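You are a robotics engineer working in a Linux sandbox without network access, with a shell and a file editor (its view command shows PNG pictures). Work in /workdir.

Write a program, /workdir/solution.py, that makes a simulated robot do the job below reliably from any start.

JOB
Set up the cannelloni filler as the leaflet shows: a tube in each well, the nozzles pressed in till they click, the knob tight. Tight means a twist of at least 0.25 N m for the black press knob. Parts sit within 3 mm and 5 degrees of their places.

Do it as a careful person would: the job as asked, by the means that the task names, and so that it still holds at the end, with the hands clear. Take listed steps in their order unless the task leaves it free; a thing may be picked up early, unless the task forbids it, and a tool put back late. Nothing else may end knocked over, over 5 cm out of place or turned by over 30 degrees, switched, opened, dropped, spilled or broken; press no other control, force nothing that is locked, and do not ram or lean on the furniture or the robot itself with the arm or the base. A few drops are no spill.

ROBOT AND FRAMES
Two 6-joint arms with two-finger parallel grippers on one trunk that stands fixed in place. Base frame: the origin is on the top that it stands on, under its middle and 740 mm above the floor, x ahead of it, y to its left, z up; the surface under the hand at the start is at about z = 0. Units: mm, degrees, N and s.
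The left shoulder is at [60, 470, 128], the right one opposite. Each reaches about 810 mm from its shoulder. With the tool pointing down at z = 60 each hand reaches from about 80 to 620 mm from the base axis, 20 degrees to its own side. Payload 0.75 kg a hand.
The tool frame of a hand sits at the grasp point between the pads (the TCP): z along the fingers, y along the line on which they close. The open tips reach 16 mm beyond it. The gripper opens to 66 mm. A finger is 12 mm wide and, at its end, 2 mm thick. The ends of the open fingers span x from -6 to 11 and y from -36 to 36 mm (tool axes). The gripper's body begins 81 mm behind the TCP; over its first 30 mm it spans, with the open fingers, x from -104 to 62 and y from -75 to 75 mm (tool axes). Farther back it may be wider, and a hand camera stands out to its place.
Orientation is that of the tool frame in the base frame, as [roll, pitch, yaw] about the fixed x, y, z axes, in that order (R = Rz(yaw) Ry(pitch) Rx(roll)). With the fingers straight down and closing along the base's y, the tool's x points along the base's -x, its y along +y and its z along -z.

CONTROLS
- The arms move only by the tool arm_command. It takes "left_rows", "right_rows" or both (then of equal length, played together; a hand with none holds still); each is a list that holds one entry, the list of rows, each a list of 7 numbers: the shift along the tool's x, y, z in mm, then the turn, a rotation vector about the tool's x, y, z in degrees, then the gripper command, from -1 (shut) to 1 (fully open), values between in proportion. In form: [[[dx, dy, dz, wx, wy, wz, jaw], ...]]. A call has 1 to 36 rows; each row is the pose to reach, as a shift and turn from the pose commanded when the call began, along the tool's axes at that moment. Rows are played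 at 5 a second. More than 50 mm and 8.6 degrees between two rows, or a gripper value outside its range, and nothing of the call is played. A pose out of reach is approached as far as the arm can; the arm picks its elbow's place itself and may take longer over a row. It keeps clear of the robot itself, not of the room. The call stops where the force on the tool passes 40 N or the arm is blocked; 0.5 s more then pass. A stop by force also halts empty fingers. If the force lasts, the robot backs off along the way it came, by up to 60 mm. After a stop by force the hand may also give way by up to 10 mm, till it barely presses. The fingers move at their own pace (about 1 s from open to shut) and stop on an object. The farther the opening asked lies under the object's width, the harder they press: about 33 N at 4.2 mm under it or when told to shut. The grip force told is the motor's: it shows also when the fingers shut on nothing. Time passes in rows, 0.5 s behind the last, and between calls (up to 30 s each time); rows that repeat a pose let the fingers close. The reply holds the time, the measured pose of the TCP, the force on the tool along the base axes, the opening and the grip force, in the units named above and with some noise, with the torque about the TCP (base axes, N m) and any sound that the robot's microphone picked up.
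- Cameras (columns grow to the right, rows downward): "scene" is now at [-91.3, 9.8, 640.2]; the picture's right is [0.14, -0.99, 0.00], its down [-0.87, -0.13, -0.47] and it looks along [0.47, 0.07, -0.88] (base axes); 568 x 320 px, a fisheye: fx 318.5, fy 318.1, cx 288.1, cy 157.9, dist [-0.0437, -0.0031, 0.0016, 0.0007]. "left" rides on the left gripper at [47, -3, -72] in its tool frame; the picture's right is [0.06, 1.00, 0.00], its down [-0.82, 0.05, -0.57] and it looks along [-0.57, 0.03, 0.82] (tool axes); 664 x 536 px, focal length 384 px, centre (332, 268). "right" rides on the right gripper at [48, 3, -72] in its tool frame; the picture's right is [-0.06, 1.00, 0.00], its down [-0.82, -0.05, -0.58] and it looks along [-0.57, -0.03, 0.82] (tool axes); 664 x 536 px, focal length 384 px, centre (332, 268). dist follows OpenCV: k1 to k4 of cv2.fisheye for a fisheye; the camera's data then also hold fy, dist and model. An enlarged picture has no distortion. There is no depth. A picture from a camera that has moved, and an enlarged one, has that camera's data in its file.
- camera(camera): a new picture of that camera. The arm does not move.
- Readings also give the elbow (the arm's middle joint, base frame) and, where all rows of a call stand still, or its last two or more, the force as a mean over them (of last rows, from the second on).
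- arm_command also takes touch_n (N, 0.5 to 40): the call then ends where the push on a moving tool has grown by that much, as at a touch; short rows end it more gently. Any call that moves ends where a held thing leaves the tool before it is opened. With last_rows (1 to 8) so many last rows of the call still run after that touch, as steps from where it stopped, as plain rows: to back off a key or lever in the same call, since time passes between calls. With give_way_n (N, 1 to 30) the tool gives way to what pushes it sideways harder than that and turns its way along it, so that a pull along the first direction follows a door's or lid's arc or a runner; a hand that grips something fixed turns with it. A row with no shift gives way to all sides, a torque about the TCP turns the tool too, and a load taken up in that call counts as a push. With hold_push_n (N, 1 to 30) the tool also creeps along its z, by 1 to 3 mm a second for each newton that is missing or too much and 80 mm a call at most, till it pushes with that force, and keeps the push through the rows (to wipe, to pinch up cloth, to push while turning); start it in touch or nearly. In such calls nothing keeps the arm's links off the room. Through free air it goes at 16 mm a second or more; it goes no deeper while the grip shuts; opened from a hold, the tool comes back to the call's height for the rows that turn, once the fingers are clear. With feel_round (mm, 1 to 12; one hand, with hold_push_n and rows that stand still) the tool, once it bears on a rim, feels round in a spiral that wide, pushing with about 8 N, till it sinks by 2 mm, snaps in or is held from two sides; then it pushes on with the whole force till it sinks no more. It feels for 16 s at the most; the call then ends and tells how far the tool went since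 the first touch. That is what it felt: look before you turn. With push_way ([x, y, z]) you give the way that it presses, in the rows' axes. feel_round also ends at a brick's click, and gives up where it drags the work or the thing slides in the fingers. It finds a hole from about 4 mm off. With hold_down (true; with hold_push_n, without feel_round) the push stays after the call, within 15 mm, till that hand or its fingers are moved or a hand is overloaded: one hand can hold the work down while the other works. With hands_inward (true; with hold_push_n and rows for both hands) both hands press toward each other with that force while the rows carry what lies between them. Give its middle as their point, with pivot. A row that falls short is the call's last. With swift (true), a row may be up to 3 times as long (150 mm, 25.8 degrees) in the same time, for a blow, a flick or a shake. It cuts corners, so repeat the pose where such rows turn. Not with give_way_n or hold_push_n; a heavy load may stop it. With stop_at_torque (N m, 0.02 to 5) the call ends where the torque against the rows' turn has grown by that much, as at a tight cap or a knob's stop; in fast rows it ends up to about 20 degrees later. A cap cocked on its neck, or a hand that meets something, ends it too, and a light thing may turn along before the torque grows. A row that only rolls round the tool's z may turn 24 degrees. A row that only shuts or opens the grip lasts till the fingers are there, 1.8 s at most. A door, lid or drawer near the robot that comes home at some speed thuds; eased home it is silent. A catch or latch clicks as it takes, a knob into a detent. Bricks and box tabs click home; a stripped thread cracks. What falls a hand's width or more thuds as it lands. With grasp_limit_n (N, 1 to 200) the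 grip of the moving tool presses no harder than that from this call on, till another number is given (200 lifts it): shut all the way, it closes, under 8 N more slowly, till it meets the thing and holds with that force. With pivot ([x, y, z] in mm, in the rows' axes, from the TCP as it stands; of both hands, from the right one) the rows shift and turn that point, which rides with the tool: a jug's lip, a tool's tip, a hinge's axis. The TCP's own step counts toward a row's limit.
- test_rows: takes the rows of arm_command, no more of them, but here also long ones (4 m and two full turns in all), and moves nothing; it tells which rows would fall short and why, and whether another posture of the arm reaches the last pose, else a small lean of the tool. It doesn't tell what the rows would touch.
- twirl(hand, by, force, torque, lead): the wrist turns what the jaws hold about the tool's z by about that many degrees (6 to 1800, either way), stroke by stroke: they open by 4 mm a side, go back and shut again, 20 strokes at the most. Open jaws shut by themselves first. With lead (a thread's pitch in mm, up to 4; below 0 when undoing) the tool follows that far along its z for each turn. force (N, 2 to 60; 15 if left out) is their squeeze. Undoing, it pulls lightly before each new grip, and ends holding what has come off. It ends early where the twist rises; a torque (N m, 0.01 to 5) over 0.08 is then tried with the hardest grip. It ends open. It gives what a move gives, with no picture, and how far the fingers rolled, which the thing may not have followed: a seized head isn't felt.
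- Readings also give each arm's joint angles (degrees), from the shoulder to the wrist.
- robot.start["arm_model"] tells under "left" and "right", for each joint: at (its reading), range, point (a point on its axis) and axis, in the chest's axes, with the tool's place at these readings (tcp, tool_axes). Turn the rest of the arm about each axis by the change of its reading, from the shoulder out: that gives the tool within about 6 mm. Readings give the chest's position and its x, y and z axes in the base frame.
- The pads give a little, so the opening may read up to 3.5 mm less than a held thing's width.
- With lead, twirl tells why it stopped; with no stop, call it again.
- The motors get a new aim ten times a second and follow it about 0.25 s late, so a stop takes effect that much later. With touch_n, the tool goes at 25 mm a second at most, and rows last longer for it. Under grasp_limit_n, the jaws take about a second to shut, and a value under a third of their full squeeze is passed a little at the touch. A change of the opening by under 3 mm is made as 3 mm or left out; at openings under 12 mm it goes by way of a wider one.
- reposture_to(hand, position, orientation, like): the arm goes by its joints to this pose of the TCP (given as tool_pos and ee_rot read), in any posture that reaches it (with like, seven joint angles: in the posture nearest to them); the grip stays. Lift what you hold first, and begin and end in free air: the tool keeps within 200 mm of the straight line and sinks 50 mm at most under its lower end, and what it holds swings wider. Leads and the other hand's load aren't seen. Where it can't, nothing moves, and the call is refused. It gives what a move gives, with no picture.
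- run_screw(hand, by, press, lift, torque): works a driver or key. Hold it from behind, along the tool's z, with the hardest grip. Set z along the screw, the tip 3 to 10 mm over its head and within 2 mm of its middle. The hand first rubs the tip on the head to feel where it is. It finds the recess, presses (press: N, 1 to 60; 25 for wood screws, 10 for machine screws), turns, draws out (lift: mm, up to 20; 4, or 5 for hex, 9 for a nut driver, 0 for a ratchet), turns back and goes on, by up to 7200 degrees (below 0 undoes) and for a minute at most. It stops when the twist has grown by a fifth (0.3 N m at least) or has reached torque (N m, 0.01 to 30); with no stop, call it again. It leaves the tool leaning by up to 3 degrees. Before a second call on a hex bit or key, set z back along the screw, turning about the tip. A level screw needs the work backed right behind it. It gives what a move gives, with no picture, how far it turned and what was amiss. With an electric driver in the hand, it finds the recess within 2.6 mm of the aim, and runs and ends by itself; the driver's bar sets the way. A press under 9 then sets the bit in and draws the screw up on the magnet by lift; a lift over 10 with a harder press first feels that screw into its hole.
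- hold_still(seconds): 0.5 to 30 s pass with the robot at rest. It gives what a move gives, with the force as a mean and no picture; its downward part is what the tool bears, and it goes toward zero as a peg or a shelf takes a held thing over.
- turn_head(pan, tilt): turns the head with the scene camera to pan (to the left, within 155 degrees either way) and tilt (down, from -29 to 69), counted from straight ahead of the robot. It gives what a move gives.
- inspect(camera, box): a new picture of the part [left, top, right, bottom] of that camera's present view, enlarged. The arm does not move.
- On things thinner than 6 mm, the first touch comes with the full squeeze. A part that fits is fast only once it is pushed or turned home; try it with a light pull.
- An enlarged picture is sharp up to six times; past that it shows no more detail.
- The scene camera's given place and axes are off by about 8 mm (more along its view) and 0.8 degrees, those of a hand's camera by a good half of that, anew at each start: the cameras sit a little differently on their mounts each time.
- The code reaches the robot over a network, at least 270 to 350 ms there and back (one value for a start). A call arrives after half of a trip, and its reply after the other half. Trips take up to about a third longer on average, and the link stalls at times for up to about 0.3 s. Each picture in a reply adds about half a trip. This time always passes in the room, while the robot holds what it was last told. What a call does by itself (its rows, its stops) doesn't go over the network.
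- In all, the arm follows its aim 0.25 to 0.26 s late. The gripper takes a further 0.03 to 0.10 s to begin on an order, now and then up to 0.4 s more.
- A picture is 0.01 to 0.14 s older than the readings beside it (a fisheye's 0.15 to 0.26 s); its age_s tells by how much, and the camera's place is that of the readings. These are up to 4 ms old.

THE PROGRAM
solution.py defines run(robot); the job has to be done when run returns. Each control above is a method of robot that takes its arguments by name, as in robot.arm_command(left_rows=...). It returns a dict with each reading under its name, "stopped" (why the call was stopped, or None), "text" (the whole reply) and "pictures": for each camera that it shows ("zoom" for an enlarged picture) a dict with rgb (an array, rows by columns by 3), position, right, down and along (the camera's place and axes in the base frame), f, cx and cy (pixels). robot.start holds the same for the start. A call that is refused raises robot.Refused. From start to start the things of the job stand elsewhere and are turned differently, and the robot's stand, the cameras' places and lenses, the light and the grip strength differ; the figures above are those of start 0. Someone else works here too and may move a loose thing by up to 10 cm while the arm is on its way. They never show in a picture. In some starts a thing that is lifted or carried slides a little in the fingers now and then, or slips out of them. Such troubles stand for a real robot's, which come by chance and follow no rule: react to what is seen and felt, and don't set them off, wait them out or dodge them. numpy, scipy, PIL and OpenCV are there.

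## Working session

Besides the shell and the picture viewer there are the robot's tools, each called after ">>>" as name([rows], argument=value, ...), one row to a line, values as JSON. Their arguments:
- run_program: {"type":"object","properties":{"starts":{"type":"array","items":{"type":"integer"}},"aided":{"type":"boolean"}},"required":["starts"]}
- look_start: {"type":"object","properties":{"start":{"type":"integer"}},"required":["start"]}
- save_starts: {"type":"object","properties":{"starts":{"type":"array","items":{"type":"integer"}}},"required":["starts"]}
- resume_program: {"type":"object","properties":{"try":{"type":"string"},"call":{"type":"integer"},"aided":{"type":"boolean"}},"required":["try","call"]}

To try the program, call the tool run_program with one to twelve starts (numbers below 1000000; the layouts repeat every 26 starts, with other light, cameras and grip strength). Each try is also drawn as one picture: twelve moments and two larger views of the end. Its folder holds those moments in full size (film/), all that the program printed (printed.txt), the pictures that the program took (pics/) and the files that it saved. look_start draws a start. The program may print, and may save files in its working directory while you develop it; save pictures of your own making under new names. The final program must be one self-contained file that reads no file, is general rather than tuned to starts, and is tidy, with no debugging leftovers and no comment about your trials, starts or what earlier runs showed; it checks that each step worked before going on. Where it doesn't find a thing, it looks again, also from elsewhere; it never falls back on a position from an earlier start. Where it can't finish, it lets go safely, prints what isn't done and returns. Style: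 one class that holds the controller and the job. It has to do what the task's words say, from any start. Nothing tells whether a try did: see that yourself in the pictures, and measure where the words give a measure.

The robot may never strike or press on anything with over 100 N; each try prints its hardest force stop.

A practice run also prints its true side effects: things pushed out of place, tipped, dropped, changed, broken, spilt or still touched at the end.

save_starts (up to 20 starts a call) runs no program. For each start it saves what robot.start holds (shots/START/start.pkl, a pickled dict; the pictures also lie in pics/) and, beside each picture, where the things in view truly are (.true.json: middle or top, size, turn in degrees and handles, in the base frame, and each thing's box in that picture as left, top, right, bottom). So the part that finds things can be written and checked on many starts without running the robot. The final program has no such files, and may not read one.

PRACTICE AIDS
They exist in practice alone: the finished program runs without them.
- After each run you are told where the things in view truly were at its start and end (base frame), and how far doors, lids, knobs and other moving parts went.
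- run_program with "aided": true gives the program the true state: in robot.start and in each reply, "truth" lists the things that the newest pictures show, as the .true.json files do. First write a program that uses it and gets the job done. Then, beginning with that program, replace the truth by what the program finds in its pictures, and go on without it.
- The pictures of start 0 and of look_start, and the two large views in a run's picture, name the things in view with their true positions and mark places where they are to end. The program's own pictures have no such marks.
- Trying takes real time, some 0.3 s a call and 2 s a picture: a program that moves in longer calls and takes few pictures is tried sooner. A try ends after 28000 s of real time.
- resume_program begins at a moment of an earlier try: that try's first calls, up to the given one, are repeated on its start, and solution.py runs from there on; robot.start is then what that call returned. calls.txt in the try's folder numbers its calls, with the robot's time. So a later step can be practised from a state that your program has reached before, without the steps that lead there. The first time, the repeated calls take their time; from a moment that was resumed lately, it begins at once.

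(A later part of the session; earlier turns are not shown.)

```bash
cd /workdir && cat src/5_job.py
```

```text
    # ---- Planning how to take a part and where to put it.

    def slots(self, kind):
        """The thing that the kind of part is fitted to, and the free places in its frame."""
        seat = PARTS[kind].seat
        if kind in ('tube', 'sleeve', 'disc', 'knob', 'piston'):
            anchor = self.base
        else:
            anchor = next(thing for thing in self.things if thing.kind == 'disc')
            seat -= PARTS['disc'].seat
        places = [shift(x, y, seat) for x, y in (six(WELL_CIRCLE) if SHAPES[kind].count == 6 else [(0, 0)])]
        taken = [thing.pose[:2, 3] for thing in self.things if thing.kind == kind and thing.placed]
        return anchor, [place for place in places if all(norm((anchor.pose @ place)[:2, 3] - spot) > 20 for spot in taken)]

    def grips(self, kind, tilts):
        """Poses of the tool in the part's frame, by lean and by azimuth, and a cost for each lean."""
        part = PARTS[kind]
        sides = (1, -1) if part.aside else (1,)
        leans = [shift(0, side * part.aside, part.height) @ turn(Y, 180 + tilt) @ shift(*-PAD) for tilt in tilts for side in sides]
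        return turn(Z, AZIMUTHS) @ np.array(leans)[:, None], np.repeat(0.3 * np.arange(len(tilts)), len(sides))[:, None]

    def effort(self, arm, stages, opening, leeway):
        """A cost for going through the stages, each an array of tool poses: infinite where the arm can't."""
        q = self.solve(arm, np.array(stages))
        margin = joint_margin(q - arm.offset).min(0)
        room = np.where(margin > -leeway, 30.0, -np.inf)
        for stage in q:
            free = room > 2 - leeway
            if free.any():
                room[free] = np.minimum(room[free], self.clearance(arm, stage[free], opening)[0])
        cost = 10 / room.clip(2, 12) + 6 / (margin.clip(0) + 3) + (2 - room).clip(0) + (-margin).clip(0)
        return np.where(room > 2 - leeway, cost, np.inf)

    def pick_effort(self, arm, kind, tools, leeway=0.0):
        part = PARTS[kind]
        stages = [tools @ shift(z=-back) for back in (0, STANDOFF / 2, STANDOFF)] + [shift(z=25) @ tools]
        return self.effort(arm, stages, part.width + part.slack, leeway) + 6 * abs(tools[..., Z, Y])

    def place_effort(self, arm, kind, tools, leeway=0.0):
        part = PARTS[kind]
        heights = np.linspace(0, self.hover(kind), 2 + int(self.hover(kind) / 35))
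        stages = [shift(z=height) @ tools for height in heights] + [tools @ shift(z=-28)]
        return self.effort(arm, stages, part.width + 9, leeway)

    def hover(self, kind):
        """How high over its seat a part is held for the last look."""
        return {'barrel': ROD_TOP + 10, 'knob': ROD_TOP + 9}.get(kind, PARTS[kind].entry + 14) - PARTS[kind].seat

    def stances(self, kind, pose):
        """The poses that a part may be taken to have: some can go in with either end up."""
        if kind in ('tube', 'sleeve', 'barrel') and tilt_of(pose) > 45:
            middle = shift(*SHAPES[kind].middle)
            return [pose, pose @ middle @ turn(Y, 180) @ inverse(middle)]
        return [pose]

    def placements(self, kind):
        """For each arm and free place: the cost of each grip for putting the part there."""
        anchor, slots = self.slots(kind)
        grips, penalty = self.grips(kind, PARTS[kind].tilts)
        options = []
        for slot in slots:
            found = []
            for arm in self.arms:
                toward = apply(inverse(anchor.pose), shoulder(arm.hand))[:2]
                for lean in (0, 1, 2, 3) if kind == 'knob' else (0,):
                    leant = slot @ twist([0, 0, 0, *(lean * toward[::-1] * [-1, 1] / norm(toward)), 0])
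                    cost = self.place_effort(arm, kind, anchor.pose @ leant @ grips) + penalty + 0.2 * lean
                    period = 6 if kind == 'disc' else 1
                    cost = np.tile(cost.reshape(len(cost), -1, period).min(1), len(AZIMUTHS) // period)
                    found.append(Record(arm=arm, slot=leant, cost=cost))
            ease = sum(np.isfinite(option.cost).any(1).sum() for option in found)
            options += [Record(arm=option.arm, slot=option.slot, cost=option.cost + 0.5 * ease) for option in found]
        return options

    def direct_plans(self, kind, pose, placements):
        """The ways to take a part at the pose straight to a place, each the best of its sort."""
        grips = self.grips(kind, PARTS[kind].tilts)[0]
        plans = []
        for stance in self.stances(kind, pose):
            for arm in self.arms:
                wanted = [option for option in placements if option.arm is arm and np.isfinite(option.cost).any()]
                picks = self.pick_effort(arm, kind, stance @ grips) if wanted else None
                for option in wanted:
                    cost = picks + option.cost
                    best = np.unravel_index(cost.argmin(), cost.shape)
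                    if np.isfinite(cost[best]):
                        plans.append(Record(cost=cost[best], arm=arm, stance=stance, grip=grips[best], slot=option.slot, spot=None))
        return plans

    def free_spots(self, kind, thing):
        """Poses in which the part could be laid on the table, the roomiest within both arms' reach first."""
        shape = SHAPES[kind]
        spots = np.stack(np.meshgrid(np.arange(110, 480, 30.0), np.arange(-390, 400, 30.0), [5.0]), -1).reshape(-1, 3)
        others = [(other.shape, other.pose) for other in self.things if other is not thing] + self.robot_parts([])
        room = np.min([distance(other, apply(inverse(pose), spots)) for other, pose in others], 0) - norm(shape.skin[:, :2], axis=1).max()
        merit = room.clip(None, 70) - 0.15 * np.max([norm(spots - shoulder(hand), axis=1) for hand in SIDE], 0)
        chosen = []
        for i in np.argsort(-merit):
            if room[i] > 25 and all(norm(spots[i] - spots[j]) > 55 for j in chosen):
                chosen.append(i)
        yaws = np.arange(0, 360, 45) if shape.rests[0][0] else [0]
        return [shift(*spots[i, :2]) @ resting(shape, shape.rests[0], yaw) for i in chosen[:14] for yaw in yaws]

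    def relay_plan(self, thing, placements):
        """A way to lay the part where, and so that, it can then be taken straight to a place."""
        kind, home = thing.kind, thing.pose
        grips, penalty = self.grips(kind, RELAY_TILTS if tilt_of(home) > 45 else PARTS[kind].tilts + (20, 0))
        picks = [(arm, stance, self.pick_effort(arm, kind, stance @ grips) + penalty / 3)
                 for arm in self.arms for stance in self.stances(kind, home)]
        picks = [pick for pick in picks if np.isfinite(pick[2]).any()]
        plans = []
        for spot in self.free_spots(kind, thing) if picks else []:
            thing.pose = spot
            onward = min((plan.cost for plan in self.direct_plans(kind, spot, placements)), default=np.inf)
            for arm, stance, cost in picks if np.isfinite(onward) else []:
                cost = cost + self.pick_effort(arm, kind, spot @ grips).min(1, keepdims=True) + onward
                best = np.unravel_index(cost.argmin(), cost.shape)
                if np.isfinite(cost[best]):
                    plans.append(Record(cost=cost[best], arm=arm, stance=stance, grip=grips[best], slot=None, spot=spot, thing=thing))
            if len(plans) >= 6:
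                break
        thing.pose = home
        return min(plans, key=lambda plan: plan.cost, default=None)

    def plan(self, kind):
        placements = self.placements(kind)
        plans = []
        for thing in self.loose(kind):
            for plan in self.direct_plans(kind, thing.pose, placements):
                plan.thing = thing
                plans.append(plan)
        plans = plans or [plan for plan in (self.relay_plan(thing, placements) for thing in self.loose(kind)) if plan]
        return min(plans, key=lambda plan: plan.cost, default=None)

    # ---- Taking a part.

    def look_round(self, arm, thing):
        """Measures a part and its neighbours from close by."""
        view = self.hand_view(arm)
        middle = apply(thing.pose, thing.shape.middle)
        fit = self.refit(view, thing, 5)
        if fit.share < 0.62 or fit.count < 35:
            self.forget(thing)
            self.discover([view], [thing.kind], (middle[:2, None] + [-110, 110]).ravel())
            raise RuntimeError('the %s is not where it was' % thing.kind)
        thing.pose = fit.pose
        for other in [other for kind in STEPS for other in self.loose(kind) if other is not thing]:
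            if norm(other.pose[:3, 3] - middle) < 160 + other.shape.radius and self.shown(view, other) > 0.7:
                fit = self.refit(view, other, 4)
                if fit.share > 0.75 and fit.count > 40:
                    other.pose = fit.pose

    def pick(self, plan):
        arm, thing, part = plan.arm, plan.thing, PARTS[plan.thing.kind]
        self.travel(arm, self.solve(arm, plan.stance @ plan.grip @ shift(z=-STANDOFF)), part.width + part.slack)
        believed = thing.pose
        self.look_round(arm, thing)
        stance = thing.pose @ inverse(believed) @ plan.stance
        if tilt_of(stance) < 45 and thing.kind != 'disc':
            stance = stance @ turn(Z, -untwist(inverse(plan.stance) @ stance)[5])
        spins = np.array([0, -4, 4, -8, 8, -14, 14, -20, 20] if thing.kind != 'disc' else [0, -3, 3])
        grips = turn(Z, spins) @ plan.grip
        cost = self.pick_effort(arm, thing.kind, stance @ grips, 1.5) + 0.03 * abs(spins)
        if not np.isfinite(cost.min()):
            return False
        grip = grips[cost.argmin()]
        tool = stance @ grip
        self.trim(arm)
        if norm(apply(inverse(tool) @ self.tool(arm), PAD)[:2] - PAD[:2]) > 25:
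            self.cross(arm, self.solve(arm, tool @ shift(z=-STANDOFF)))
        self.glide(arm, tool @ shift(z=-26))
        self.trim(arm)
        self.glide(arm, tool, 8.0)
        if norm(apply(self.tool(arm), PAD) - apply(tool, PAD)) > 7:
            raise RuntimeError('something is in the way of the fingers')
        self.settle(arm, PAD, apply(tool, PAD), 0.9, 1.3)
        self.set_jaws(arm, 0.0, grasp_limit_n=part.force)
        if not self.holds(arm, thing):
            raise RuntimeError('the fingers missed the %s' % thing.kind)
        arm.held, arm.grip = thing, inverse(stance) @ self.tool(arm)
        arm.grip = arm.grip @ shift(y=apply(inverse(arm.grip), apply(grip, PAD))[Y])
        self.lift(arm)
        self.measure_grip(arm, self.hand_view(arm))
        return True

    def lift(self, arm):
        """Raises the held part straight up, off the table or out of the filler."""
        thing = arm.held
        foot = apply(inverse(self.base.pose) @ self.tool(arm), inverse(arm.grip)[:3, 3])
        height = 25.0
        if norm(foot[:2]) < 80 and foot[Z] > 8:
            height = max(PARTS[thing.kind].seat + self.hover(thing.kind) - foot[Z], 3)
        self.glide(arm, shift(z=height) @ self.tool(arm, arm.goal), 8.0)

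    # ---- Putting a part down.

    def measure_grip(self, arm, view):
        """Finds how the held part sits in the fingers."""
        thing, tool = arm.held, self.tool(arm)
        view, pads = self.without(view, thing), tool @ shift(*PAD)
        fit = refine(view, thing.shape, thing.pose, pads, [1.2, 0.5, 1.2, 0.5, 0.6, 0.5], reaches=(5, 4, 3, 3, 2, 2))
        for sigma, blur, tries in (([2.5, 0.7, 2.5, 1.5, 4, 1.5], 1.2, 2500), ([7, 1, 9, 4, 12, 4], 2.0, 8000)):
            if fit.share < 0.75:
                fit = max(fit, locate(view, thing.shape, thing.pose, pads, sigma, blur, tries), key=lambda fit: fit.share)
        if fit.share > 0.5:
            thing.pose, arm.grip = fit.pose, inverse(fit.pose) @ tool
        return fit.share > 0.5

    def measure_anchor(self, view, anchor):
        """The pose of a part of the filler as this arm in this posture sees it. The disc has play on its rod."""
        view = self.without(view, anchor)
        if anchor.kind == 'disc':
            fit = locate(view, anchor.shape, anchor.pose, anchor.pose, [1.2, 1.2, 0.8, 0.15, 0.15, 3], blur=1.5, tries=1200)
        else:
            fit = refine(view, anchor.shape, anchor.pose, anchor.pose, [0.8, 0.8, 0.6, 0.15, 0.15, 0.2])
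        if fit.share < 0.6 or fit.count < 40:
            return anchor.pose
        if anchor.kind == 'disc':
            anchor.pose = anchor.pose @ turn(Z, fit.change[5])
        return fit.pose

    def skew(self, disc):
        """By how much a pose of the disc is turned from where its holes lie over the wells."""
        return (untwist(inverse(self.base.pose) @ disc)[5] + 30) % 60 - 30

    def put(self, arm, slot):
        """Fits the held part into its place."""
        thing = arm.held
        kind, part = thing.kind, PARTS[thing.kind]
        anchor, hover = self.slots(kind)[0], self.hover(kind)
        spins = turn(Z, np.arange(0, 360, 60 if kind == 'disc' else 5.0))
        slot = self.best_spin(arm, anchor.pose, slot @ spins)
        self.travel(arm, self.solve(arm, shift(z=hover) @ anchor.pose @ slot @ arm.grip, 17))
        self.sounds = ''
        for attempt in range(6):
            view = self.hand_view(arm)
            self.measure_grip(arm, view)
            seen = self.measure_anchor(view, anchor)
            seat = shift(*apply(turn(Z, 100 * attempt), [0.5 * attempt * (attempt > 1), 0, 0])) @ seen @ slot
            gate = shift(z=part.entry - part.seat + 5) @ seat
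            self.trim(arm)
            self.glide(arm, gate @ arm.grip, 10.0)
            self.settle(arm, inverse(arm.grip)[:3, 3], gate[:3, 3], 0.7, 2.8)
            if kind == 'knob':
                done = self.screw(arm, seat)
            elif kind == 'nozzle':
                done = self.press(arm, seat, seen @ turn(Z, -self.skew(seen)) @ slot)
            else:
                done = self.lower(arm, seat) and self.is_down(arm, seat)
            if done:
                break
            self.glide(arm, shift(z=hover) @ seat @ arm.grip, 10.0)
        else:
            raise RuntimeError('the %s does not go in' % kind)
        self.let_go(arm)
        self.check(arm, thing, seen @ slot, anchor, slot)

    def best_spin(self, arm, frame, places):
        cost = self.place_effort(arm, arm.held.kind, frame @ places @ arm.grip, 5.0)
        if not np.isfinite(cost.min()):
            raise RuntimeError('the %s cannot be put in as it is held' % arm.held.kind)
        return places[cost.argmin()]

    def lower(self, arm, seat):
        """Lowers the held part from the gate to its seat, and tells whether it got there."""
        part = PARTS[arm.held.kind]
        foot, depth = inverse(arm.grip)[:3, 3], part.entry - part.seat
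        for k, height in enumerate(np.linspace(depth - 8, -1.5, 2 + int(depth / 45))):
            if k == 0 or depth < 20:
                self.nudge(arm, foot, seat[:3, 3] + [0, 0, height])
            else:
                self.glide(arm, shift(z=height) @ seat @ arm.grip, 6.0)
            if apply(self.tool(arm), foot)[Z] - seat[Z, 3] > height + (10 if k else 4.5):
                return False
        return True

    def is_down(self, arm, seat):
        self.measure_grip(arm, self.hand_view(arm))
        return arm.held.pose[Z, 3] - seat[Z, 3] < 4.5

    def press(self, arm, seat, true_seat):
        """Pushes the held nozzle home till it clicks, and leaves it over its tube: the disc turns with it."""
        if not self.lower(arm, seat):
            return False
        foot, rest, aside = inverse(arm.grip)[:3, 3], arm.order, 0.0
        round_ = np.cross([0, 0, 1], seat[:3, 3] - self.base.pose[:3, 3]) / WELL_CIRCLE
        for force in (7, 12, 16, 20, 23, 26, 29, 32):
            if 'snap' in self.sounds:
                break
            aside = np.clip(aside + 1.2 * round_ @ (true_seat[:3, 3] - apply(self.tool(arm), foot)), -7, 7)
            self.push(arm, foot, aside * round_ - [0, 0, force], rest)
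        self.push(arm, foot, np.zeros(3), rest)
        if 'snap' not in self.sounds:
            return False
        for _ in range(4):
            self.trim(arm)
            place = apply(self.tool(arm), foot)
            error = round_ @ (true_seat[:3, 3] - place)
            if abs(error) < 0.9:
                break
            self.nudge(arm, foot, place + error * round_)
        return True

    def screw(self, arm, seat):
        raise KeyError('knob')

    def let_go(self, arm, back=STANDOFF):
        thing = arm.held
        thing.pose, arm.held = self.tool(arm) @ inverse(arm.grip), None
        self.set_jaws(arm, PARTS[thing.kind].width + 9)
        self.glide(arm, self.tool(arm, arm.goal) @ shift(z=-back), 10.0)

    def check(self, arm, thing, seat, anchor, slot):
        """Looks whether a part that was let go sits in its place."""
        view = self.hand_view(arm)
        fit = locate(self.without(view, thing), thing.shape, seat, seat, [1.5, 1.5, 2.5, 1, 1, 2], blur=1.2)
        if fit.share < 0.7:
            wider = locate(self.without(view, thing), thing.shape, seat, seat, [5, 5, 8, 8, 8, 5], blur=2.0, tries=8000)
            fit = max(fit, wider, key=lambda fit: fit.share)
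        thing.pose = fit.pose
        thing.placed = thing.kind == 'nozzle' or bool(
            fit.share > 0.5 and norm(fit.change[:2]) < 4.5 and abs(fit.change[Z]) < 4 and norm(fit.change[3:5]) < 4)
        if not thing.placed:
            if fit.share < 0.6:
                self.forget(thing)
            raise RuntimeError('the %s is not in its place' % thing.kind)
        if thing.kind == 'nozzle':
            self.measure_anchor(view, anchor)
        thing.pose = anchor.pose @ slot @ turn(Z, fit.change[5])

    def lay(self, arm, spots):
        """Sets the held part down on the table, at the handiest of the spots."""
        thing = arm.held
        places = (np.array(spots)[:, None] @ turn(Z, AZIMUTHS)).reshape(-1, 4, 4)
        cost = self.pick_effort(arm, thing.kind, places @ arm.grip, 4.0)
        if not np.isfinite(cost.min()):
            raise RuntimeError('the %s cannot be set down as it is held' % thing.kind)
        spot = places[cost.argmin()]
        self.travel(arm, self.solve(arm, shift(z=25) @ spot @ arm.grip))
        self.measure_grip(arm, self.hand_view(arm))
        middle, target = apply(inverse(arm.grip), thing.shape.middle), apply(spot, thing.shape.middle)
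        self.trim(arm)
        self.glide(arm, shift(z=7) @ spot @ arm.grip, 8.0)
        self.trim(arm)
        self.nudge(arm, middle, target - [0, 0, 1])
        self.let_go(arm)
        thing.pose = shift(*(apply(thing.pose, thing.shape.middle) - target)[:2]) @ spot

    # ---- The steps.

    def remaining(self, kind):
        return SHAPES[kind].count - sum(thing.kind == kind and thing.placed for thing in self.things)

    def advance(self, kind):
        """Brings one part to its place, or to where it can be taken better."""
        if not self.loose(kind):
            self.search([kind])
        plan = self.plan(kind)
        if not plan:
            raise RuntimeError('no way to take a %s' % kind)
        if self.pick(plan):
            if plan.slot is None:
                self.lay(plan.arm, [plan.spot])
            else:
                self.put(plan.arm, plan.slot)

    def back_off(self, arm):
        """Relieves an arm and draws it out of a tight spot."""
        if arm.held and not self.holds(arm, arm.held):
            self.forget(arm.held)
            arm.held = None
        arm.goal, arm.bias = self.joints(arm), np.zeros(6)
        if arm.held:
            self.lift(arm)
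        elif self.clearance(arm, arm.goal[None], self.width(arm))[0][0] < 15:
            if self.width(arm) > 2 and arm.opening < self.width(arm) + 4:
                self.set_jaws(arm, min(self.width(arm) + 9, FULL_OPENING))
            self.glide(arm, self.tool(arm) @ shift(z=-STANDOFF), 10.0)

    def recover(self):
        """Empties the hands after a setback and looks over the table again."""
        for arm in self.arms:
            self.back_off(arm)
            if arm.held:
                self.lay(arm, self.free_spots(arm.held.kind, arm.held))
        self.survey()

    def work(self):
        self.prepare()
        self.assemble()

    def assemble(self):
        for kind in STEPS:
            setbacks, upset = 0, False
            for _ in range(40):
                if not self.remaining(kind) or setbacks > 8:
                    break
                try:
                    if upset:
                        self.recover()
                    upset = False
                    self.advance(kind)
                except (RuntimeError, self.robot.Refused) as setback:
                    print('Setback: %s.' % setback)
                    setbacks, upset = setbacks + 1, True
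            if self.remaining(kind):
                raise RuntimeError('gave up on the %s' % kind)


def run(robot):
    Filler(robot).work()
```

```bash
cd /workdir && cat src/2_vision.py && cat src/4_see.py
```

```text
# ---- Vision: fitting the shapes' edges to the edges in a picture.

def make_view(picture, pose, blockers=()):
    """A picture with the camera's pose, and the (shape, pose) pairs that may hide things in it."""
    rgb = np.ascontiguousarray(picture['rgb'][..., :3])
    hue, saturation, value = cv2.split(cv2.cvtColor(cv2.GaussianBlur(rgb, (0, 0), 0.8), cv2.COLOR_RGB2HSV))
    green = (hue > 36) & (hue < 85) & (saturation > 45)
    red = ((hue < 9) | (hue > 168)) & (saturation > 120) & (value > 45)
    blue = (hue > 100) & (hue < 125) & (saturation > 130) & (value > 45)
    level = np.median(value[green]) if green.any() else 128
    colours = {'green': green, 'red': red, 'blue': blue, 'black': (value < 0.45 * level) & ~red & ~(green & (value > 35)),
               'pale': ((value > 0.55 * level) | (hue < 32) & (saturation > 70) & (value > 25)) & ~green & ~red & ~blue}
    return Record(rgb=rgb, image=cv2.GaussianBlur(rgb.astype(np.float32), (0, 0), 0.8), colours=colours, fields={},
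                  f=picture['f'], centre=np.array([picture['cx'], picture['cy']]) - 0.5, pose=pose, blockers=list(blockers))


def project(view, points):
    """The pixels of points, and whether each lies in the picture."""
    local = (points - view.pose[:3, 3]) @ view.pose[:3, :3]
    pixels = local[..., :2] / np.maximum(local[..., 2:], 1) * view.f + view.centre
    return pixels, ((pixels > 3) & (pixels < np.array(view.rgb.shape[1::-1]) - 4)).all(-1) & (local[..., 2] > 10)


def in_sight(view, points):
    seen = project(view, points)[1]
    for shape, pose in view.blockers:
        if seen.any() and not getattr(shape, 'clear', False):
            back = inverse(pose)
            seen[seen] = ~hides(shape, apply(back, points[seen]), apply(back, view.pose[:3, 3]), 0.8)
    return seen


def has_colour(view, colour, points, spread=1):
    mask = cv2.dilate(view.colours[colour].view(np.uint8), np.ones((spread, spread), np.uint8))
    pixels, inside = project(view, points)
    column, row = np.moveaxis(np.where(inside[..., None], pixels, 0).round().astype(int), -1, 0)
    return (mask[row, column] > 0) & inside


def outline(view, shape, pose):
    """Points with tangents, in the shape's frame, along those of its edges that the view shows."""
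    eye = apply(inverse(pose), view.pose[:3, 3])
    edges = [shape.edges]
    for x, y, z0, r0, z1, r1 in shape.cones:
        cosine = (r0 + (r1 - r0) / (z1 - z0) * (eye[Z] - z0)) / max(np.hypot(eye[X] - x, eye[Y] - y), 1e-6)
        for side in (-1, 1) if abs(cosine) < 0.95 else ():
            a = np.arctan2(eye[Y] - y, eye[X] - x) + side * np.arccos(cosine)
            ends = [(x + r * np.cos(a), y + r * np.sin(a), z) for z, r in ((z0, r0), (z1, r1))]
            edges.append(line(*ends, int(np.clip((z1 - z0) / 2.5, 3, 24))))
    edges = np.vstack(edges)
    if shape.solids.size and not getattr(shape, 'clear', False) or len(shape.hulls) == 1:
        edges = edges[~hides(shape, edges[:, :3], eye, -0.3)]
    return edges[in_sight(view, apply(pose, edges[:, :3]))]


def edge_field(view, coarseness):
    """The direction of the edges, as a double angle, in a picture made so many times smaller."""
    if coarseness not in view.fields:
        small = cv2.resize(view.image, None, fx=1 / coarseness, fy=1 / coarseness, interpolation=cv2.INTER_AREA)
        gx, gy = (cv2.Sobel(small, cv2.CV_32F, *axis) / 8 for axis in ((1, 0), (0, 1)))
        field = np.dstack([(gx * gx - gy * gy).sum(2), 2 * (gx * gy).sum(2)]) / ((gx * gx + gy * gy).sum(2) + 40)[..., None]
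        view.fields[coarseness] = np.pad(cv2.GaussianBlur(field, (0, 0), 1.0), ((1, 1), (1, 1), (0, 0)))
    return view.fields[coarseness]


def rate(view, shape, poses, blur):
    """How well the picture's edges run along the shape's, to within blur mm, for many like poses."""
    edges = outline(view, shape, poses[0])
    if len(edges) < 12:
        return np.zeros(len(poses))
    edges = edges[np.linspace(0, len(edges) - 1, min(len(edges), 110)).astype(int)].astype(np.float32)
    poses = (inverse(view.pose) @ poses).astype(np.float32)
    points, tangents = apply(poses, edges[:, :3]), edges[:, 3:] @ poses[:, :3, :3].swapaxes(1, 2)
    coarseness = 2 ** (max(0, round(2 * np.log2(blur * view.f / max(points[0, :, Z].mean(), 30) / 1.5))) / 2)
    field = edge_field(view, coarseness)
    rays = points[..., :2] / np.maximum(points[..., 2:], 1)
    dx, dy = np.moveaxis(tangents[..., :2] - rays * tangents[..., 2:], -1, 0)
    cells = ((rays * view.f + view.centre + 0.5) / coarseness + 1).astype(int)
    found = field[cells[..., 1].clip(0, field.shape[0] - 1), cells[..., 0].clip(0, field.shape[1] - 1)]
    return ((found[..., 0] * (dy * dy - dx * dx) - 2 * found[..., 1] * dx * dy) / (dx * dx + dy * dy + 1e-9)).mean(1)


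def nearest_edges(view, pixels, normals, reach):
    """How far along each normal the likeliest edge lies, and whether there is one."""
    steps = np.arange(-reach - 1, reach + 1.01, 0.5)
    profile = 0
    for aside in (-1.5, 0, 1.5):
        at = pixels[:, None] + steps[:, None] * normals[:, None] + aside * normals[:, None, ::-1] * [-1, 1]
        profile = profile + cv2.remap(view.image, at.astype(np.float32), None, cv2.INTER_LINEAR,
                                      borderMode=cv2.BORDER_REPLICATE) / 3
    slope, steps = norm(profile[:, 2:] - profile[:, :-2], axis=2), steps[1:-1]
    middle = slope[:, 1:-1]
    peaks = (middle >= slope[:, 2:]) & (middle > slope[:, :-2]) & (middle > 3.5)
    merit = peaks * np.minimum(middle, 25) * np.exp(-0.5 * (steps[1:-1] / (0.8 * reach)) ** 2)
    best, each = merit.argmax(1) + 1, np.arange(len(pixels))
    a, b, c = (slope[each, best + k] for k in (-1, 0, 1))
    return steps[best] + 0.25 * (a - c) / np.minimum(a - 2 * b + c, -1e-6), merit.max(1) > 0


def refine(view, shape, guess, frame, sigma, start=np.zeros(6), reaches=(8, 6, 5, 4, 3, 3, 2, 2)):
    """Fits a pose that differs from the guess by about sigma along and about the axes of the frame."""
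    change, weight, rest = np.array(start, float), 1 / np.square(sigma), inverse(frame) @ guess
    fit = Record(pose=guess, share=0.0, count=0, merit=0.0, change=change, information=np.zeros((6, 6)))
    for reach in reaches:
        moved = frame @ twist(change)
        pose = moved @ rest
        edges = outline(view, shape, pose)
        if len(edges) < 12:
            return fit
        points = apply(pose, edges[:, :3])
        pixels = project(view, points)[0]
        normals = (project(view, points + 0.1 * edges[:, 3:] @ pose[:3, :3].T)[0] - pixels)[:, ::-1] * [1, -1]
        normals /= norm(normals, axis=1, keepdims=True) + 1e-9
        offsets, found = nearest_edges(view, pixels, normals, reach)
        trust = found * np.clip(1 - (offsets / reach) ** 2, 0, 1) ** 2
        depth = (points - view.pose[:3, 3]) @ view.pose[:3, Z]
        pull = np.c_[normals * view.f, -(normals * (pixels - view.centre)).sum(1)] @ view.pose[:3, :3].T / depth[:, None]

        def slopes(axes, origin):
            return np.c_[pull @ axes, np.radians(np.cross(points - origin, pull)) @ axes]
        j = slopes(frame[:3, :3], moved[:3, 3])
        change += np.linalg.solve(j.T @ (j * trust[:, None]) + np.diag(weight), j.T @ (trust * offsets) - weight * change)
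    j, hits = slopes(pose[:3, :3], pose[:3, 3]), found & (abs(offsets) < 1.2)
    return Record(pose=frame @ twist(change) @ rest, share=hits.mean(), count=hits.sum(), change=change,
                  merit=hits.sum() - 0.5 * (~hits).sum() - weight @ change ** 2, information=j.T @ (j * trust[:, None]))


def locate(view, shape, guess, frame, sigma, blur=2.0, tries=2500):
    """As refine, after a search through many poses round the guess."""
    noise = np.random.default_rng(0).normal(size=(tries, 6)) * sigma
    noise[0] = 0
    rest = inverse(frame) @ guess
    scores = rate(view, shape, frame @ twist(noise) @ rest, blur)
    starts = []
    for seed in noise[np.argsort(-scores)[:8]]:
        near = seed + 0.2 * noise[:tries // 12]
        scores = rate(view, shape, frame @ twist(near) @ rest, blur / 2)
        starts.append((scores.max(), near[scores.argmax()]))
    starts = [np.zeros(6)] + [start for _, start in sorted(starts, key=lambda pair: -pair[0])[:4]]
    return max((refine(view, shape, guess, frame, sigma, start) for start in starts), key=lambda fit: fit.merit)


def resting(shape, rest, yaw=0.0):
    """The pose of a shape that lies on the table over the origin."""
    return shift(z=rest[1]) @ turn(Z, yaw) @ turn(Y, rest[0]) @ shift(*-shape.middle)


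def sightings(view, shape, rests, area, yaws=None):
    """Fits of the shape where it most likely lies on the table within the area, each with a quality."""
    spacing = 3.0 if shape.radius < 60 else 5.0
    spots = np.stack(np.meshgrid(np.arange(*area[:2], spacing), np.arange(*area[2:], spacing), [0.0]), -1).reshape(-1, 3)
    scored = []
    for rest in rests:
        period = {0: shape.spin, 180: shape.spin, 90: 180}.get(rest[0], 360)
        hub = np.array([0, 0, rest[1]]) if rest[0] else apply(resting(shape, rest), shape.marks[0])
        spread = 2 * int(view.f * (spacing + shape.spin / 8) / norm(view.pose[:3, 3])) + 3
        likely = spots[has_colour(view, shape.colour, spots + hub, spread)] if shape.radius < 60 else spots[project(view, spots)[1]]
        for yaw in np.arange(0, max(period, 1), 120 * spacing / shape.radius) if yaws is None else yaws:
            pose = resting(shape, rest, yaw)
            marks = apply(pose, shape.marks)
            near = likely[has_colour(view, shape.colour, likely[:, None] + marks[::len(marks) // 2], 5).any(1)]
            share = has_colour(view, shape.colour, near[:, None] + marks, 5).mean(1)
            keep = share > max(0.45, 0.7 * share.max(initial=0) if shape.count == 1 else 0)
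            near, share = near[keep], share[keep]
            cells = (near[:, :2] // 90) @ [1, 1000]
            for cell in np.unique(cells):
                order = np.flatnonzero(cells == cell)
                order = order[np.argsort(-share[order], kind='stable')][:300]
                poses = shift(*near[order].T) @ pose
                scores = rate(view, shape, poses, 0.7 * spacing) * share[order]
                scored += [(scores[i], poses[i]) for i in np.argsort(-scores)[:10] if scores[i] > 0.15]
    fits, taken = [], []
    for _, pose in sorted(scored, key=lambda pair: -pair[0]):
        middle = apply(pose, shape.middle)
        if len(fits) < shape.count + 3 and all(norm(middle - other) > 14 for other in taken):
            taken.append(middle)
            fits.append(refine(view, shape, pose, shift(*middle), [4, 4, 0.5, 0.2, 0.2, 10], reaches=(5, 4, 3, 3, 2, 2)))
            fits[-1].quality = quality(view, shape, fits[-1])
    return fits


def quality(view, shape, fit):
    """From 0 to 1: how well the picture's edges and colours bear a fit out."""
    marks = apply(fit.pose, shape.marks)
    marks = marks[in_sight(view, marks)]
    colour = has_colour(view, shape.colour, marks, 3).mean() if len(marks) else 0.5
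    return fit.share * colour * rate(view, shape, fit.pose[None], 0.3)[0].clip(0) ** 0.5 * min(1, fit.count / 25)


def convincing(shape):
    """The quality that a fit needs; nothing else on the table is red."""
    return 0.33 if shape.colour == 'red' else 0.45


def unexplained(view, shape):
    """The pixels of the shape's colour, less those of large known things that could be mistaken for it."""
    mask = view.colours[shape.colour].astype(np.uint8)
    for other, pose in view.blockers:
        if getattr(other, 'colour', None) == shape.colour and min(shape.radius, other.radius) > 60 and not getattr(other, 'clear', False):
            pixels = project(view, apply(pose, other.skin))[0].clip(-3000, 3000)
            cv2.fillConvexPoly(mask, cv2.convexHull(pixels.astype(np.int32)), 0)
    return mask > 0

    # ---- Looking.

    def add(self, kind, pose):
        self.things.append(Record(kind=kind, shape=SHAPES[kind], pose=pose, placed=False))
        return self.things[-1]

    def count(self, kind):
        return sum(thing.kind == kind for thing in self.things)

    def without(self, view, *left_out):
        """The view with all known things but these as what may hide something."""
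        others = [(thing.shape, thing.pose) for thing in self.things if not any(thing is out for out in left_out)]
        return Record(**{**vars(view), 'blockers': view.blockers + others})

    def hand_view(self, arm):
        picture = self.robot.camera(camera=arm.hand)['pictures'][arm.hand]
        tool = self.tool(arm)
        if arm.held:
            arm.held.pose = tool @ inverse(arm.grip)
        others = [other for other in self.arms if other is not arm]
        return make_view(picture, tool @ arm.mount, [(fingers(self.width(arm)), tool)] + self.robot_parts(others))

    def head_views(self):
        """The whole table in three enlarged pictures of the head camera, with both arms out of the way."""
        for arm in self.arms:
            self.park(arm)
        if abs(np.array(self.reply['head pan, tilt']) - [0, 62]).max() > 1:
            self.reply = self.robot.turn_head(pan=0, tilt=62)
        views = []
        for left in (30, 154, 278):
            picture = self.robot.inspect(camera='scene', box=[left, 30, left + 260, 290])['pictures']['zoom']
            pose = shift(*picture['position'])
            pose[:3, :3] = np.c_[picture['right'], picture['down'], picture['along']]
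            views.append(make_view(picture, self.head_error @ pose, self.robot_parts(self.arms)))
        return views

    def overlaps(self, shape, pose):
        for other, where in [(thing.shape, thing.pose) for thing in self.things] + self.robot_parts([]):
            between = inverse(where) @ pose
            if norm(apply(between, shape.centre) - other.centre) < shape.radius + other.radius:
                inner, outer = (s.centre + 0.75 * (s.skin - s.centre) for s in (shape, other))
                if min(distance(other, apply(between, inner)).min(), distance(shape, apply(inverse(between), outer)).min()) < -0.5:
                    return True
                if norm(apply(between, shape.middle) - other.middle) < 18:
                    return True
        return False

    def discover(self, views, kinds, area=None, fallen=False):
        """Adds the things of these kinds that the views show and that aren't known yet."""
        for kind in kinds:
            shape = SHAPES[kind]
            rests = shape.rests[1:] if fallen else shape.rests[:1]
            if self.count(kind) == shape.count or not rests:
                continue
            fits = []
            for view in views:
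                view = self.without(view)
                view.colours = {shape.colour: unexplained(view, shape)}
                yaws = np.arange(-9, 10, 3) if kind == 'leaflet' else None
                fits += sightings(view, shape, rests, self.table if area is None else area, yaws)
            for fit in sorted(fits, key=lambda fit: -fit.quality):
                if fit.quality > convincing(shape) and self.count(kind) < shape.count and not self.overlaps(shape, fit.pose):
                    self.add(kind, fit.pose)

    def measure_table(self, views):
        """Takes the table's extent from its colour."""
        spots = np.stack(np.meshgrid(np.arange(-60, 1000, 10.0), np.arange(-900, 900, 10.0), [0.0]), -1)[:, :, 0]
        green = np.any([has_colour(view, 'green', spots) for view in views], 0)
        xs, ys = spots[0, green.sum(0) > 15, X], spots[green.sum(1) > 15, 0, Y]
        if len(xs) > 40 and len(ys) > 60:
            self.table = np.array([xs.min(), xs.max(), ys.min(), ys.max()])

    def refit(self, view, thing, spread):
        """Fits a thing that lies on the table, about spread mm from where it is thought to be."""
        view = self.without(view, thing)
        fit = locate(view, thing.shape, thing.pose, shift(*apply(thing.pose, thing.shape.middle)),
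                     [spread, spread, 1.0, 0.4, 0.4, 2 * spread], blur=spread / 3, tries=1200)
        fit.quality = quality(view, thing.shape, fit)
        return fit

    def shown(self, view, thing):
        """The share of a thing that the view should show."""
        return in_sight(self.without(view, thing), apply(thing.pose, thing.shape.marks)).mean()

    def survey(self, views=None):
        """Forgets the loose parts that are no longer where they were, and finds all that the head camera shows."""
        views = views or self.head_views()
        for thing in [thing for kind in STEPS for thing in self.loose(kind)]:
            telling = [view for view in views if self.shown(view, thing) > 0.6]
            fits = (self.refit(view, thing, 3) for view in telling)
            if telling and not any(fit.quality > convincing(thing.shape) and norm(fit.change[:2]) < 10 for fit in fits):
                self.forget(thing)
        kinds = ('disc', 'piston', 'barrel', 'tube', 'sleeve', 'nozzle', 'knob')
        self.discover(views, kinds)
        self.discover(views, kinds, fallen=True)
        return views

    def forget(self, thing):
        self.things = [other for other in self.things if other is not thing]

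    def viewpoints(self, arm, point, ranges, gap):
        """Joint angles from which the hand camera has the point in the free upper part of its picture."""
        azimuth, tilt, lean, away = (v.ravel() for v in np.meshgrid(AZIMUTHS[::2], (5, 20, 35), (-20, 0, 20), ranges))
        tools = turn(Z, azimuth) @ turn(Y, 180 + tilt) @ turn(X, lean)
        seen = apply(tools @ arm.mount, [0, 0, 0]) + away[:, None] * ((tools @ arm.mount)[:, :3, :3] @ [0, -0.37, 0.93])
        q = self.solve(arm, shift(*(point - seen).T) @ tools)
        q = q[joint_margin(q - arm.offset) > 4]
        gaps, heights = self.clearance(arm, q, FULL_OPENING)
        return q[(gaps > gap) & (heights > 115)]

    def search(self, kinds):
        """Looks for missing parts: with the head camera, then with the hands where that one can't see."""
        views = self.survey()
        spots = np.stack(np.meshgrid(np.arange(*self.table[:2], 15), np.arange(*self.table[2:], 15), [10.0]), -1).reshape(-1, 3)
        for shape, pose in [(thing.shape, thing.pose) for thing in self.things] + self.robot_parts([]):
            spots = spots[distance(shape, apply(inverse(pose), spots)) > 8]
        spots = spots[(spots[:, X] > 0) & (np.min([norm(spots - shoulder(hand), axis=1) for hand in SIDE], 0) < 720)]
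        doubt = np.where(np.any([in_sight(self.without(view), spots) for view in views], 0), 0.01, 1.0)
        doubt /= 1 + (norm(spots - self.base.pose[:3, 3], axis=1) / 200) ** 2
        for _ in range(14):
            if all(self.count(kind) == SHAPES[kind].count for kind in kinds):
                return
            best = spots[np.argmax([doubt[norm(spots - spot, axis=1) < 70].sum() for spot in spots])]
            options = [(arm, q) for arm in self.arms for q in self.viewpoints(arm, best, (220, 300), 20)]
            if options:
                arm, q = max(options, key=lambda option: self.prospect(*option, spots, doubt))
                self.travel(arm, q, FULL_OPENING)
                view = self.hand_view(arm)
                self.discover([view], STEPS)
                self.discover([view], STEPS, fallen=True)
                doubt[in_sight(self.without(view), spots)] *= 0.02
            doubt[norm(spots - best, axis=1) < 40] *= 0.1

    def prospect(self, arm, q, spots, doubt):
        """How much doubt about the spots a picture from these joint angles would settle."""
        tool = self.tool(arm, q)
        view = Record(pose=tool @ arm.mount, f=384, centre=np.array([332, 268]), rgb=np.empty((330, 664, 0)), blockers=[])
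        likely = np.argsort(-doubt)[:120]
        return doubt[likely][in_sight(self.without(view), spots[likely])].sum()

    def loose(self, kind):
        return [thing for thing in self.things if thing.kind == kind and not thing.placed]

    # ---- Calibration.

    def note(self, arm, view, fit, of_base):
        """Keeps a measured pose of the base or of the fingers for the calibration."""
        floor = np.diag(1 / np.square([0.4, 0.4, 0.5, 0.15, 0.15, 0.15]))
        values, vectors = np.linalg.eigh(floor - floor @ np.linalg.solve(floor + fit.information, floor))
        self.evidence.append(Record(arm=arm, reading=self.reading(arm), seen=inverse(view.pose) @ fit.pose, of_base=of_base,
                                    weight=(vectors * np.sqrt(values.clip(0))).T))

    def calibrate(self):
        """Fits the base's place and each arm's joint offsets, stand and camera mount to the evidence."""
        groups = [(arm, [e for e in self.evidence if e.arm is arm]) for arm in self.arms]
        groups = [(arm, group) for arm, group in groups if group]
        prior = np.r_[20, 20, 5, np.tile([1, 0.8, 0.8, 3, 3, 3, 1, 1, 1, 3, 2, 4.3, 0.4, 0.4, 0.4], 2)]
        first = self.first_base

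        def adopt(x):
            self.base.pose = shift(*x[:2]) @ first @ turn(Z, x[2])
            for arm, values in zip(self.arms, x[3:].reshape(2, 15)):
                arm.offset, arm.stand, arm.mount = values[:6], values[6:9], CAMERA_MOUNT[arm.hand] @ twist(values[9:])

        def misfit(x):
            adopt(x)
            errors = []
            for arm, group in groups:
                base = inverse(self.tool(arm, np.array([e.reading for e in group]) + arm.offset)) @ self.base.pose
                wanted = inverse(arm.mount) @ np.where([[[e.of_base]] for e in group], base, np.eye(4))
                gaps = untwist(inverse(np.array([e.seen for e in group])) @ wanted)
                errors.append((np.array([e.weight for e in group]) @ gaps[..., None])[..., 0])
            return np.vstack(errors)

        before = [arm.offset.copy() for arm in self.arms]
        x, trust = np.zeros(33), 1.0
        for _ in range(7 if groups else 0):
            errors = misfit(x)
            slopes = np.array([(trust * (misfit(x + 0.01 * unit) - errors)).ravel() / 0.01 for unit in np.eye(33)])
            x -= np.linalg.solve(slopes @ slopes.T + np.diag(prior ** -2), slopes @ (trust * errors).ravel() + x / prior ** 2)
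            trust = (1 + (norm(misfit(x), axis=1, keepdims=True) / 6) ** 2) ** -0.5
        adopt(x)
        for arm, offset in zip(self.arms, before):
            arm.goal = arm.goal + arm.offset - offset

    def calibrate_arm(self, arm):
        """Looks at the base from several postures; the first pictures also show where the fingers are."""
        options = self.viewpoints(arm, apply(self.base.pose, [0, 0, 20]), (230, 300), 28)
        spread = options * [1, 1, 0.7, 1, 1.3, 0.5]
        chosen = [np.argmin(norm(spread - spread.mean(0), axis=1))]
        while len(chosen) < 10:
            chosen.append(np.argmax(norm(spread[:, None] - spread[chosen], axis=2).min(1)))
        chosen[1:6] = sorted(chosen[1:6], key=lambda i: options[i, 5])
        good, finger_views = 0, 0
        for q in options[chosen]:
            self.travel(arm, q, FULL_OPENING)
            view = self.hand_view(arm)
            fit = locate(self.without(view, self.base), self.base.shape, self.base.pose, view.pose,
                         np.array([9, 9, 9, 3, 3, 5]) * (1 if good < 3 else 0.5), blur=4.0, tries=6000)
            if fit.share > 0.78 and fit.count > 150:
                self.note(arm, view, fit, True)
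                good += 1
            if finger_views < 3:
                view.blockers = []
                fit = locate(view, fingers(self.width(arm)), self.tool(arm), view.pose, [3, 2, 4, 0.4, 0.4, 0.4], blur=0.8)
                if fit.share > 0.75:
                    self.note(arm, view, fit, False)
                    finger_views += 1
            self.calibrate()
            if good == 6:
                return
        if good < 4:
            raise RuntimeError('the %s camera does not make out the base' % arm.hand)

    def prepare(self):
        """Gets the arms out of the way, finds everything on the table and calibrates arms and cameras."""
        for arm in self.arms:
            self.follow(arm, [arm.goal - [0, 18, 0, 0, 0, 0], PARKED], 42.0)
            self.restate_order(arm)
        for _ in range(3):
            views = self.head_views()
            self.measure_table(views)
            self.discover(views, ('base', 'leaflet', 'block'))
            if self.count('base'):
                break
        else:
            raise RuntimeError("the filler's base is not in sight")
        self.base = next(thing for thing in self.things if thing.kind == 'base')
        self.first_base = shift(*self.base.pose[:2, 3]) @ turn(Z, untwist(self.base.pose)[5])
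        self.survey(views)
        for arm in self.arms:
            self.calibrate_arm(arm)
        fits = [locate(view, self.base.shape, self.base.pose, view.pose, [8, 8, 12, 0.8, 0.8, 0.8], blur=3.0) for view in views]
        self.head_error = self.base.pose @ inverse(max(fits, key=lambda fit: fit.merit).pose)
        for view in views:
            view.pose = self.head_error @ view.pose
        self.things = [self.base]
        self.measure_table(views)
        self.discover(views, ('leaflet', 'block'))
        self.survey(views)
```

```bash
cd /workdir && ls; ls dev; cat dev/build.sh; cat dev/tail.py; cat dev/off.py; cat dev/ed.py; cat dev/lg.sh; cat dev/ov.py; ls runs 2>/dev/null | tail -20
```

```text
dev
pics
runs
shots
solution.py
src
start0
v
__pycache__
base.pkl
build.sh
calib.py
ed.py
fing.py
fish.py
fitk.py
geo.py
kin.py
lg.sh
off.py
ov.py
replay.py
show.py
stiff.py
t.py
t2.py
tail.py
util.py
v5.pkl
#!/bin/bash
# build.sh final | dev [run_dir call] ; EXTRA = python appended in dev builds
cd /workdir; cat src/[1-9]_*.py > solution.py
if [ "$1" = dev ]; then cat dev/tail.py >> solution.py
  if [ -n "$2" ]; then echo "RESUME = ('$2', $3)" >> solution.py; else echo "RESUME = None" >> solution.py; fi
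  echo "$EXTRA" >> solution.py
fi
python -c "import ast;ast.parse(open('/workdir/solution.py').read())" && wc -l solution.py


# ======== DEV ONLY
import os, pickle, time, traceback, re
np.set_printoptions(precision=1, suppress=True, linewidth=200)
DEV = Record(calls=0, n=0, log=None, truth={}, ctx='')
def say(*a):
    DEV.log.write('%3d %s\n' % (DEV.calls, ' '.join(str(x) for x in a))); DEV.log.flush()
DEV.last = ''; _print = print
def print(*a):
    DEV.last = ' '.join(str(x) for x in a); _print('[%d]' % DEV.calls, DEV.last[:150])
    if DEV.last.startswith('Setback'): say('SETBACK', DEV.last)
class Proxy:
    def __init__(s, robot): s.r = robot; s.start = robot.start; s.Refused = robot.Refused; s.tape = open('tape.pkl', 'wb'); pickle.dump(robot.start, s.tape)
    def __getattr__(s, name):
        def call(**kw):
            r = getattr(s.r, name)(**kw); DEV.calls += 1
            pickle.dump((DEV.calls, name, kw, r), s.tape); s.tape.flush()
            extra = [l for l in r['text'].split('\n') if not re.match(r'(time|left_|right_|chest|head pan|taken$|.* joints allow|.* times; it has)', l)]
            if extra or r['stopped']: say('  TEXT', name, r['stopped'], ' | '.join(extra)[:600])
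            if r.get('truth'): DEV.truth = r['truth']
            return r
        return call
def name_of(shape): return next((k for k in SHAPES if SHAPES[k] is shape), 'fingers')
def overlay(view, shape, fit, guess, tag):
    im = (255 * (view.rgb / 255.) ** .75).astype(np.uint8)
    for pose, c, r in ((guess, (255, 255, 0), 0), (fit.pose, (255, 0, 255), 1)):
        for u in project(view, apply(pose, outline(view, shape, pose)[:, :3]))[0]: cv2.circle(im, tuple(int(x) for x in u.round()), r, c, -1)
    DEV.n += 1; label = '%03d_%d_%s_%s' % (DEV.calls, DEV.n, tag, name_of(shape))
    cv2.putText(im, '%s %.2f %d' % (label, fit.share, fit.count), (4, im.shape[0] - 8), 0, .6, (255, 255, 0), 2)
    cv2.imwrite('ov/%s.jpg' % label, im[..., ::-1])
    say('  fit', tag, name_of(shape), 'share %.2f n %d' % (fit.share, fit.count), fit.change)
def _wrap_fit(f):
    def g(view, shape, guess, *a, **k):
        fit = f(view, shape, guess, *a, **k); who = traceback.extract_stack()[-2].name
        if who not in ('<genexpr>', 'sightings', 'locate') and not (who == 'refit' and view.rgb.shape[0] == 568): overlay(view, shape, fit, guess, who)
        return fit
    return g
locate, refine = _wrap_fit(locate), _wrap_fit(refine)
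class Dev(Filler):
    def send(self, arm, orders, **o):
        before = arm.order
        try: super().send(arm, orders, **o)
        finally:
            h = arm.hand; who = [f.name for f in traceback.extract_stack()[-6:-1] if f.name not in ('follow', 'send', '_')][-2:]
            say('/'.join(who), h[0], len(orders), 'pad', apply(self.tool(arm), PAD), 'err', apply(self.tool(arm), PAD) - apply(self.tool(arm, arm.goal), PAD), 'dq', np.array2string(self.joints(arm) - arm.goal, precision=2),
                'F', np.array(self.reply[h + '_ft_force']), 'w', self.width(arm), self.reply[h + '_finger_force'])
            pickle.dump(dict(call=DEV.calls, hand=h, who=who, before=before, order=arm.order, read=self.reading(arm), way=arm.way, held=arm.held and arm.held.kind,
                             wrench=self.reply[h + '_ft_force'] + self.reply[h + '_wrist_torque']), DEV.servo); DEV.servo.flush()
    def restate_order(self, arm):
        super().restate_order(arm); say('restate', arm.hand, self.reply[arm.hand + '_joint angles'])
    def calibrate(self):
        super().calibrate()
        if self.evidence: a = self.evidence[-1].arm; say('  calib', self.base.pose[:2, 3], a.offset, a.stand, untwist(inverse(CAMERA_MOUNT[a.hand]) @ a.mount))
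    def skew(self, d):
        v = super().skew(d); say('  skew %.1f' % v); return v
    def plan(self, kind):
        t = time.process_time(); p = super().plan(kind)
        say('PLAN', kind, '%.1fs' % (time.process_time() - t), p and (p.arm.hand, p.thing.pose[:3, 3], 'tilt %.0f' % (180 - tilt_of(p.grip)), 'cost %.1f' % p.cost, 'slot' if p.slot is not None else 'RELAY', (p.slot if p.slot is not None else p.spot)[:3, 3]))
        return p
    def survey(self, views=None):
        v = super().survey(views); say('SURVEY', *['%s%s' % (t.kind[:3], apply(t.pose, t.shape.middle).round().astype(int)) for t in self.things if not t.placed]); return v
    def recover(self):
        say('RECOVER', DEV.last)
        super().recover()
    def advance(self, kind):
        d = dict(vars(self)); d.pop('robot'); d.pop('reply')
        things = [t.shape for t in self.things]
        for t in self.things: t.shape = None
        pickle.dump(d, open('ck/%d.pkl' % DEV.calls, 'wb'))
        for t, s in zip(self.things, things): t.shape = s
        say('ADVANCE', kind, 'cpu %.0f' % time.process_time(), 'wall %.0f' % (time.time() - DEV.t0))
        super().advance(kind)
def run(robot):
    os.makedirs('ov', exist_ok=True); os.makedirs('ck', exist_ok=True); DEV.log = open('log.txt', 'w'); DEV.servo = open('servo.pkl', 'wb'); DEV.t0 = time.time()
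    job = Dev(Proxy(robot))
    try:
        if RESUME:
            vars(job).update(pickle.load(open('/workdir/runs/%s/ck/%d.pkl' % RESUME, 'rb'))); DEV.calls = RESUME[1]
            for t in job.things: t.shape = SHAPES[t.kind]
            job.prepare = lambda: None
        job.work()
    except Exception:
        say(traceback.format_exc()); print('FAILED at call', DEV.calls, traceback.format_exc().split('\n')[-2])
    print('placed', sum(t.placed for t in job.things), 'cpu %.0f wall %.0f' % (time.process_time(), time.time() - DEV.t0))
SKIP = ()
_remaining = Filler.remaining
Dev.remaining = lambda self, kind: 0 if kind in SKIP else _remaining(self, kind)
"offline job from a checkpoint"
import sys,pickle,glob; sys.path[:0]=['/workdir/dev','/workdir']
from replay import tape
from solution import *
import solution
class NoLog:
    def write(s,x): print(x,end='')
    def flush(s): pass
DEV.log=NoLog()
def load(run,call=None):
    call=call or max(int(p.split('/')[-1][:-4]) for p in glob.glob('/workdir/runs/%s/ck/*'%run))
    T=tape(run); start=next(T); reply=start
    for n,nm,k,r in T:
        if n<=call and 'left_tool_pos' in r: reply=r
    job=Filler(Record(start=reply))
    vars(job).update(pickle.load(open('/workdir/runs/%s/ck/%d.pkl'%(run,call),'rb')))
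    for t in job.things: t.shape=SHAPES[t.kind]
    return job
def sub(path, a, b, n=1):
    path={'g':'src/1_geometry.py','v':'src/2_vision.py','a':'src/3_arm.py','s':'src/4_see.py','j':'src/5_job.py','t':'dev/tail.py'}.get(path,path)
    s=open('/workdir/'+path).read(); assert s.count(a)>=1,(path,a); open('/workdir/'+path,'w').write(s.replace(a,b) if n==0 else s.replace(a,b,n))
def method(path, name, text):
    "replace a method (or top-level function) whole"
    import re
    path={'g':'src/1_geometry.py','v':'src/2_vision.py','a':'src/3_arm.py','s':'src/4_see.py','j':'src/5_job.py','t':'dev/tail.py'}.get(path,path)
    s=open('/workdir/'+path).read()
    m=re.search(r'^(    |)def %s\(.*\n(?:(?:\1 .*|)\n)*'%name,s,re.M); assert m,name
    tail=m.group(0)[len(m.group(0).rstrip('\n')):]
    open('/workdir/'+path,'w').write(s[:m.start()]+(text.strip('\n')+tail if text.strip() else '')+s[m.end():])
#!/bin/bash
# lg.sh run from to : compact log
awk -v a=$2 -v b=$3 '$1+0>=a && $1+0<=b' /workdir/runs/$1/log.txt | sed -E 's/ dq \[[^]]*\]//; s/  +/ /g; s/\[ /[/g; s/ \]/]/g; s/array//g' | cut -c1-${4:-170}
"ov.py run cols scale pattern...: contact sheet of overlays"
import sys,glob; sys.path.insert(0,'/workdir/dev')
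from util import *
d=sys.argv[1] if sys.argv[1].startswith('/') else '/workdir/runs/'+sys.argv[1]
fs=[f for p in sys.argv[4:] for f in sorted(glob.glob(d+'/ov/'+p+'*'))]
print(len(fs))
sheet([np.array(Image.open(f)) for f in fs],int(sys.argv[2]),'ov',float(sys.argv[3]))
009_start7
009_start8
009_start9
010_start0
010_start10
011_start0
012_start0
012_start10
013_start0
013_start10
013_start3
013_start5
014_start0
014_start10
014_start3
014_start5
015_start0
015_start10
015_start3
015_start5
```

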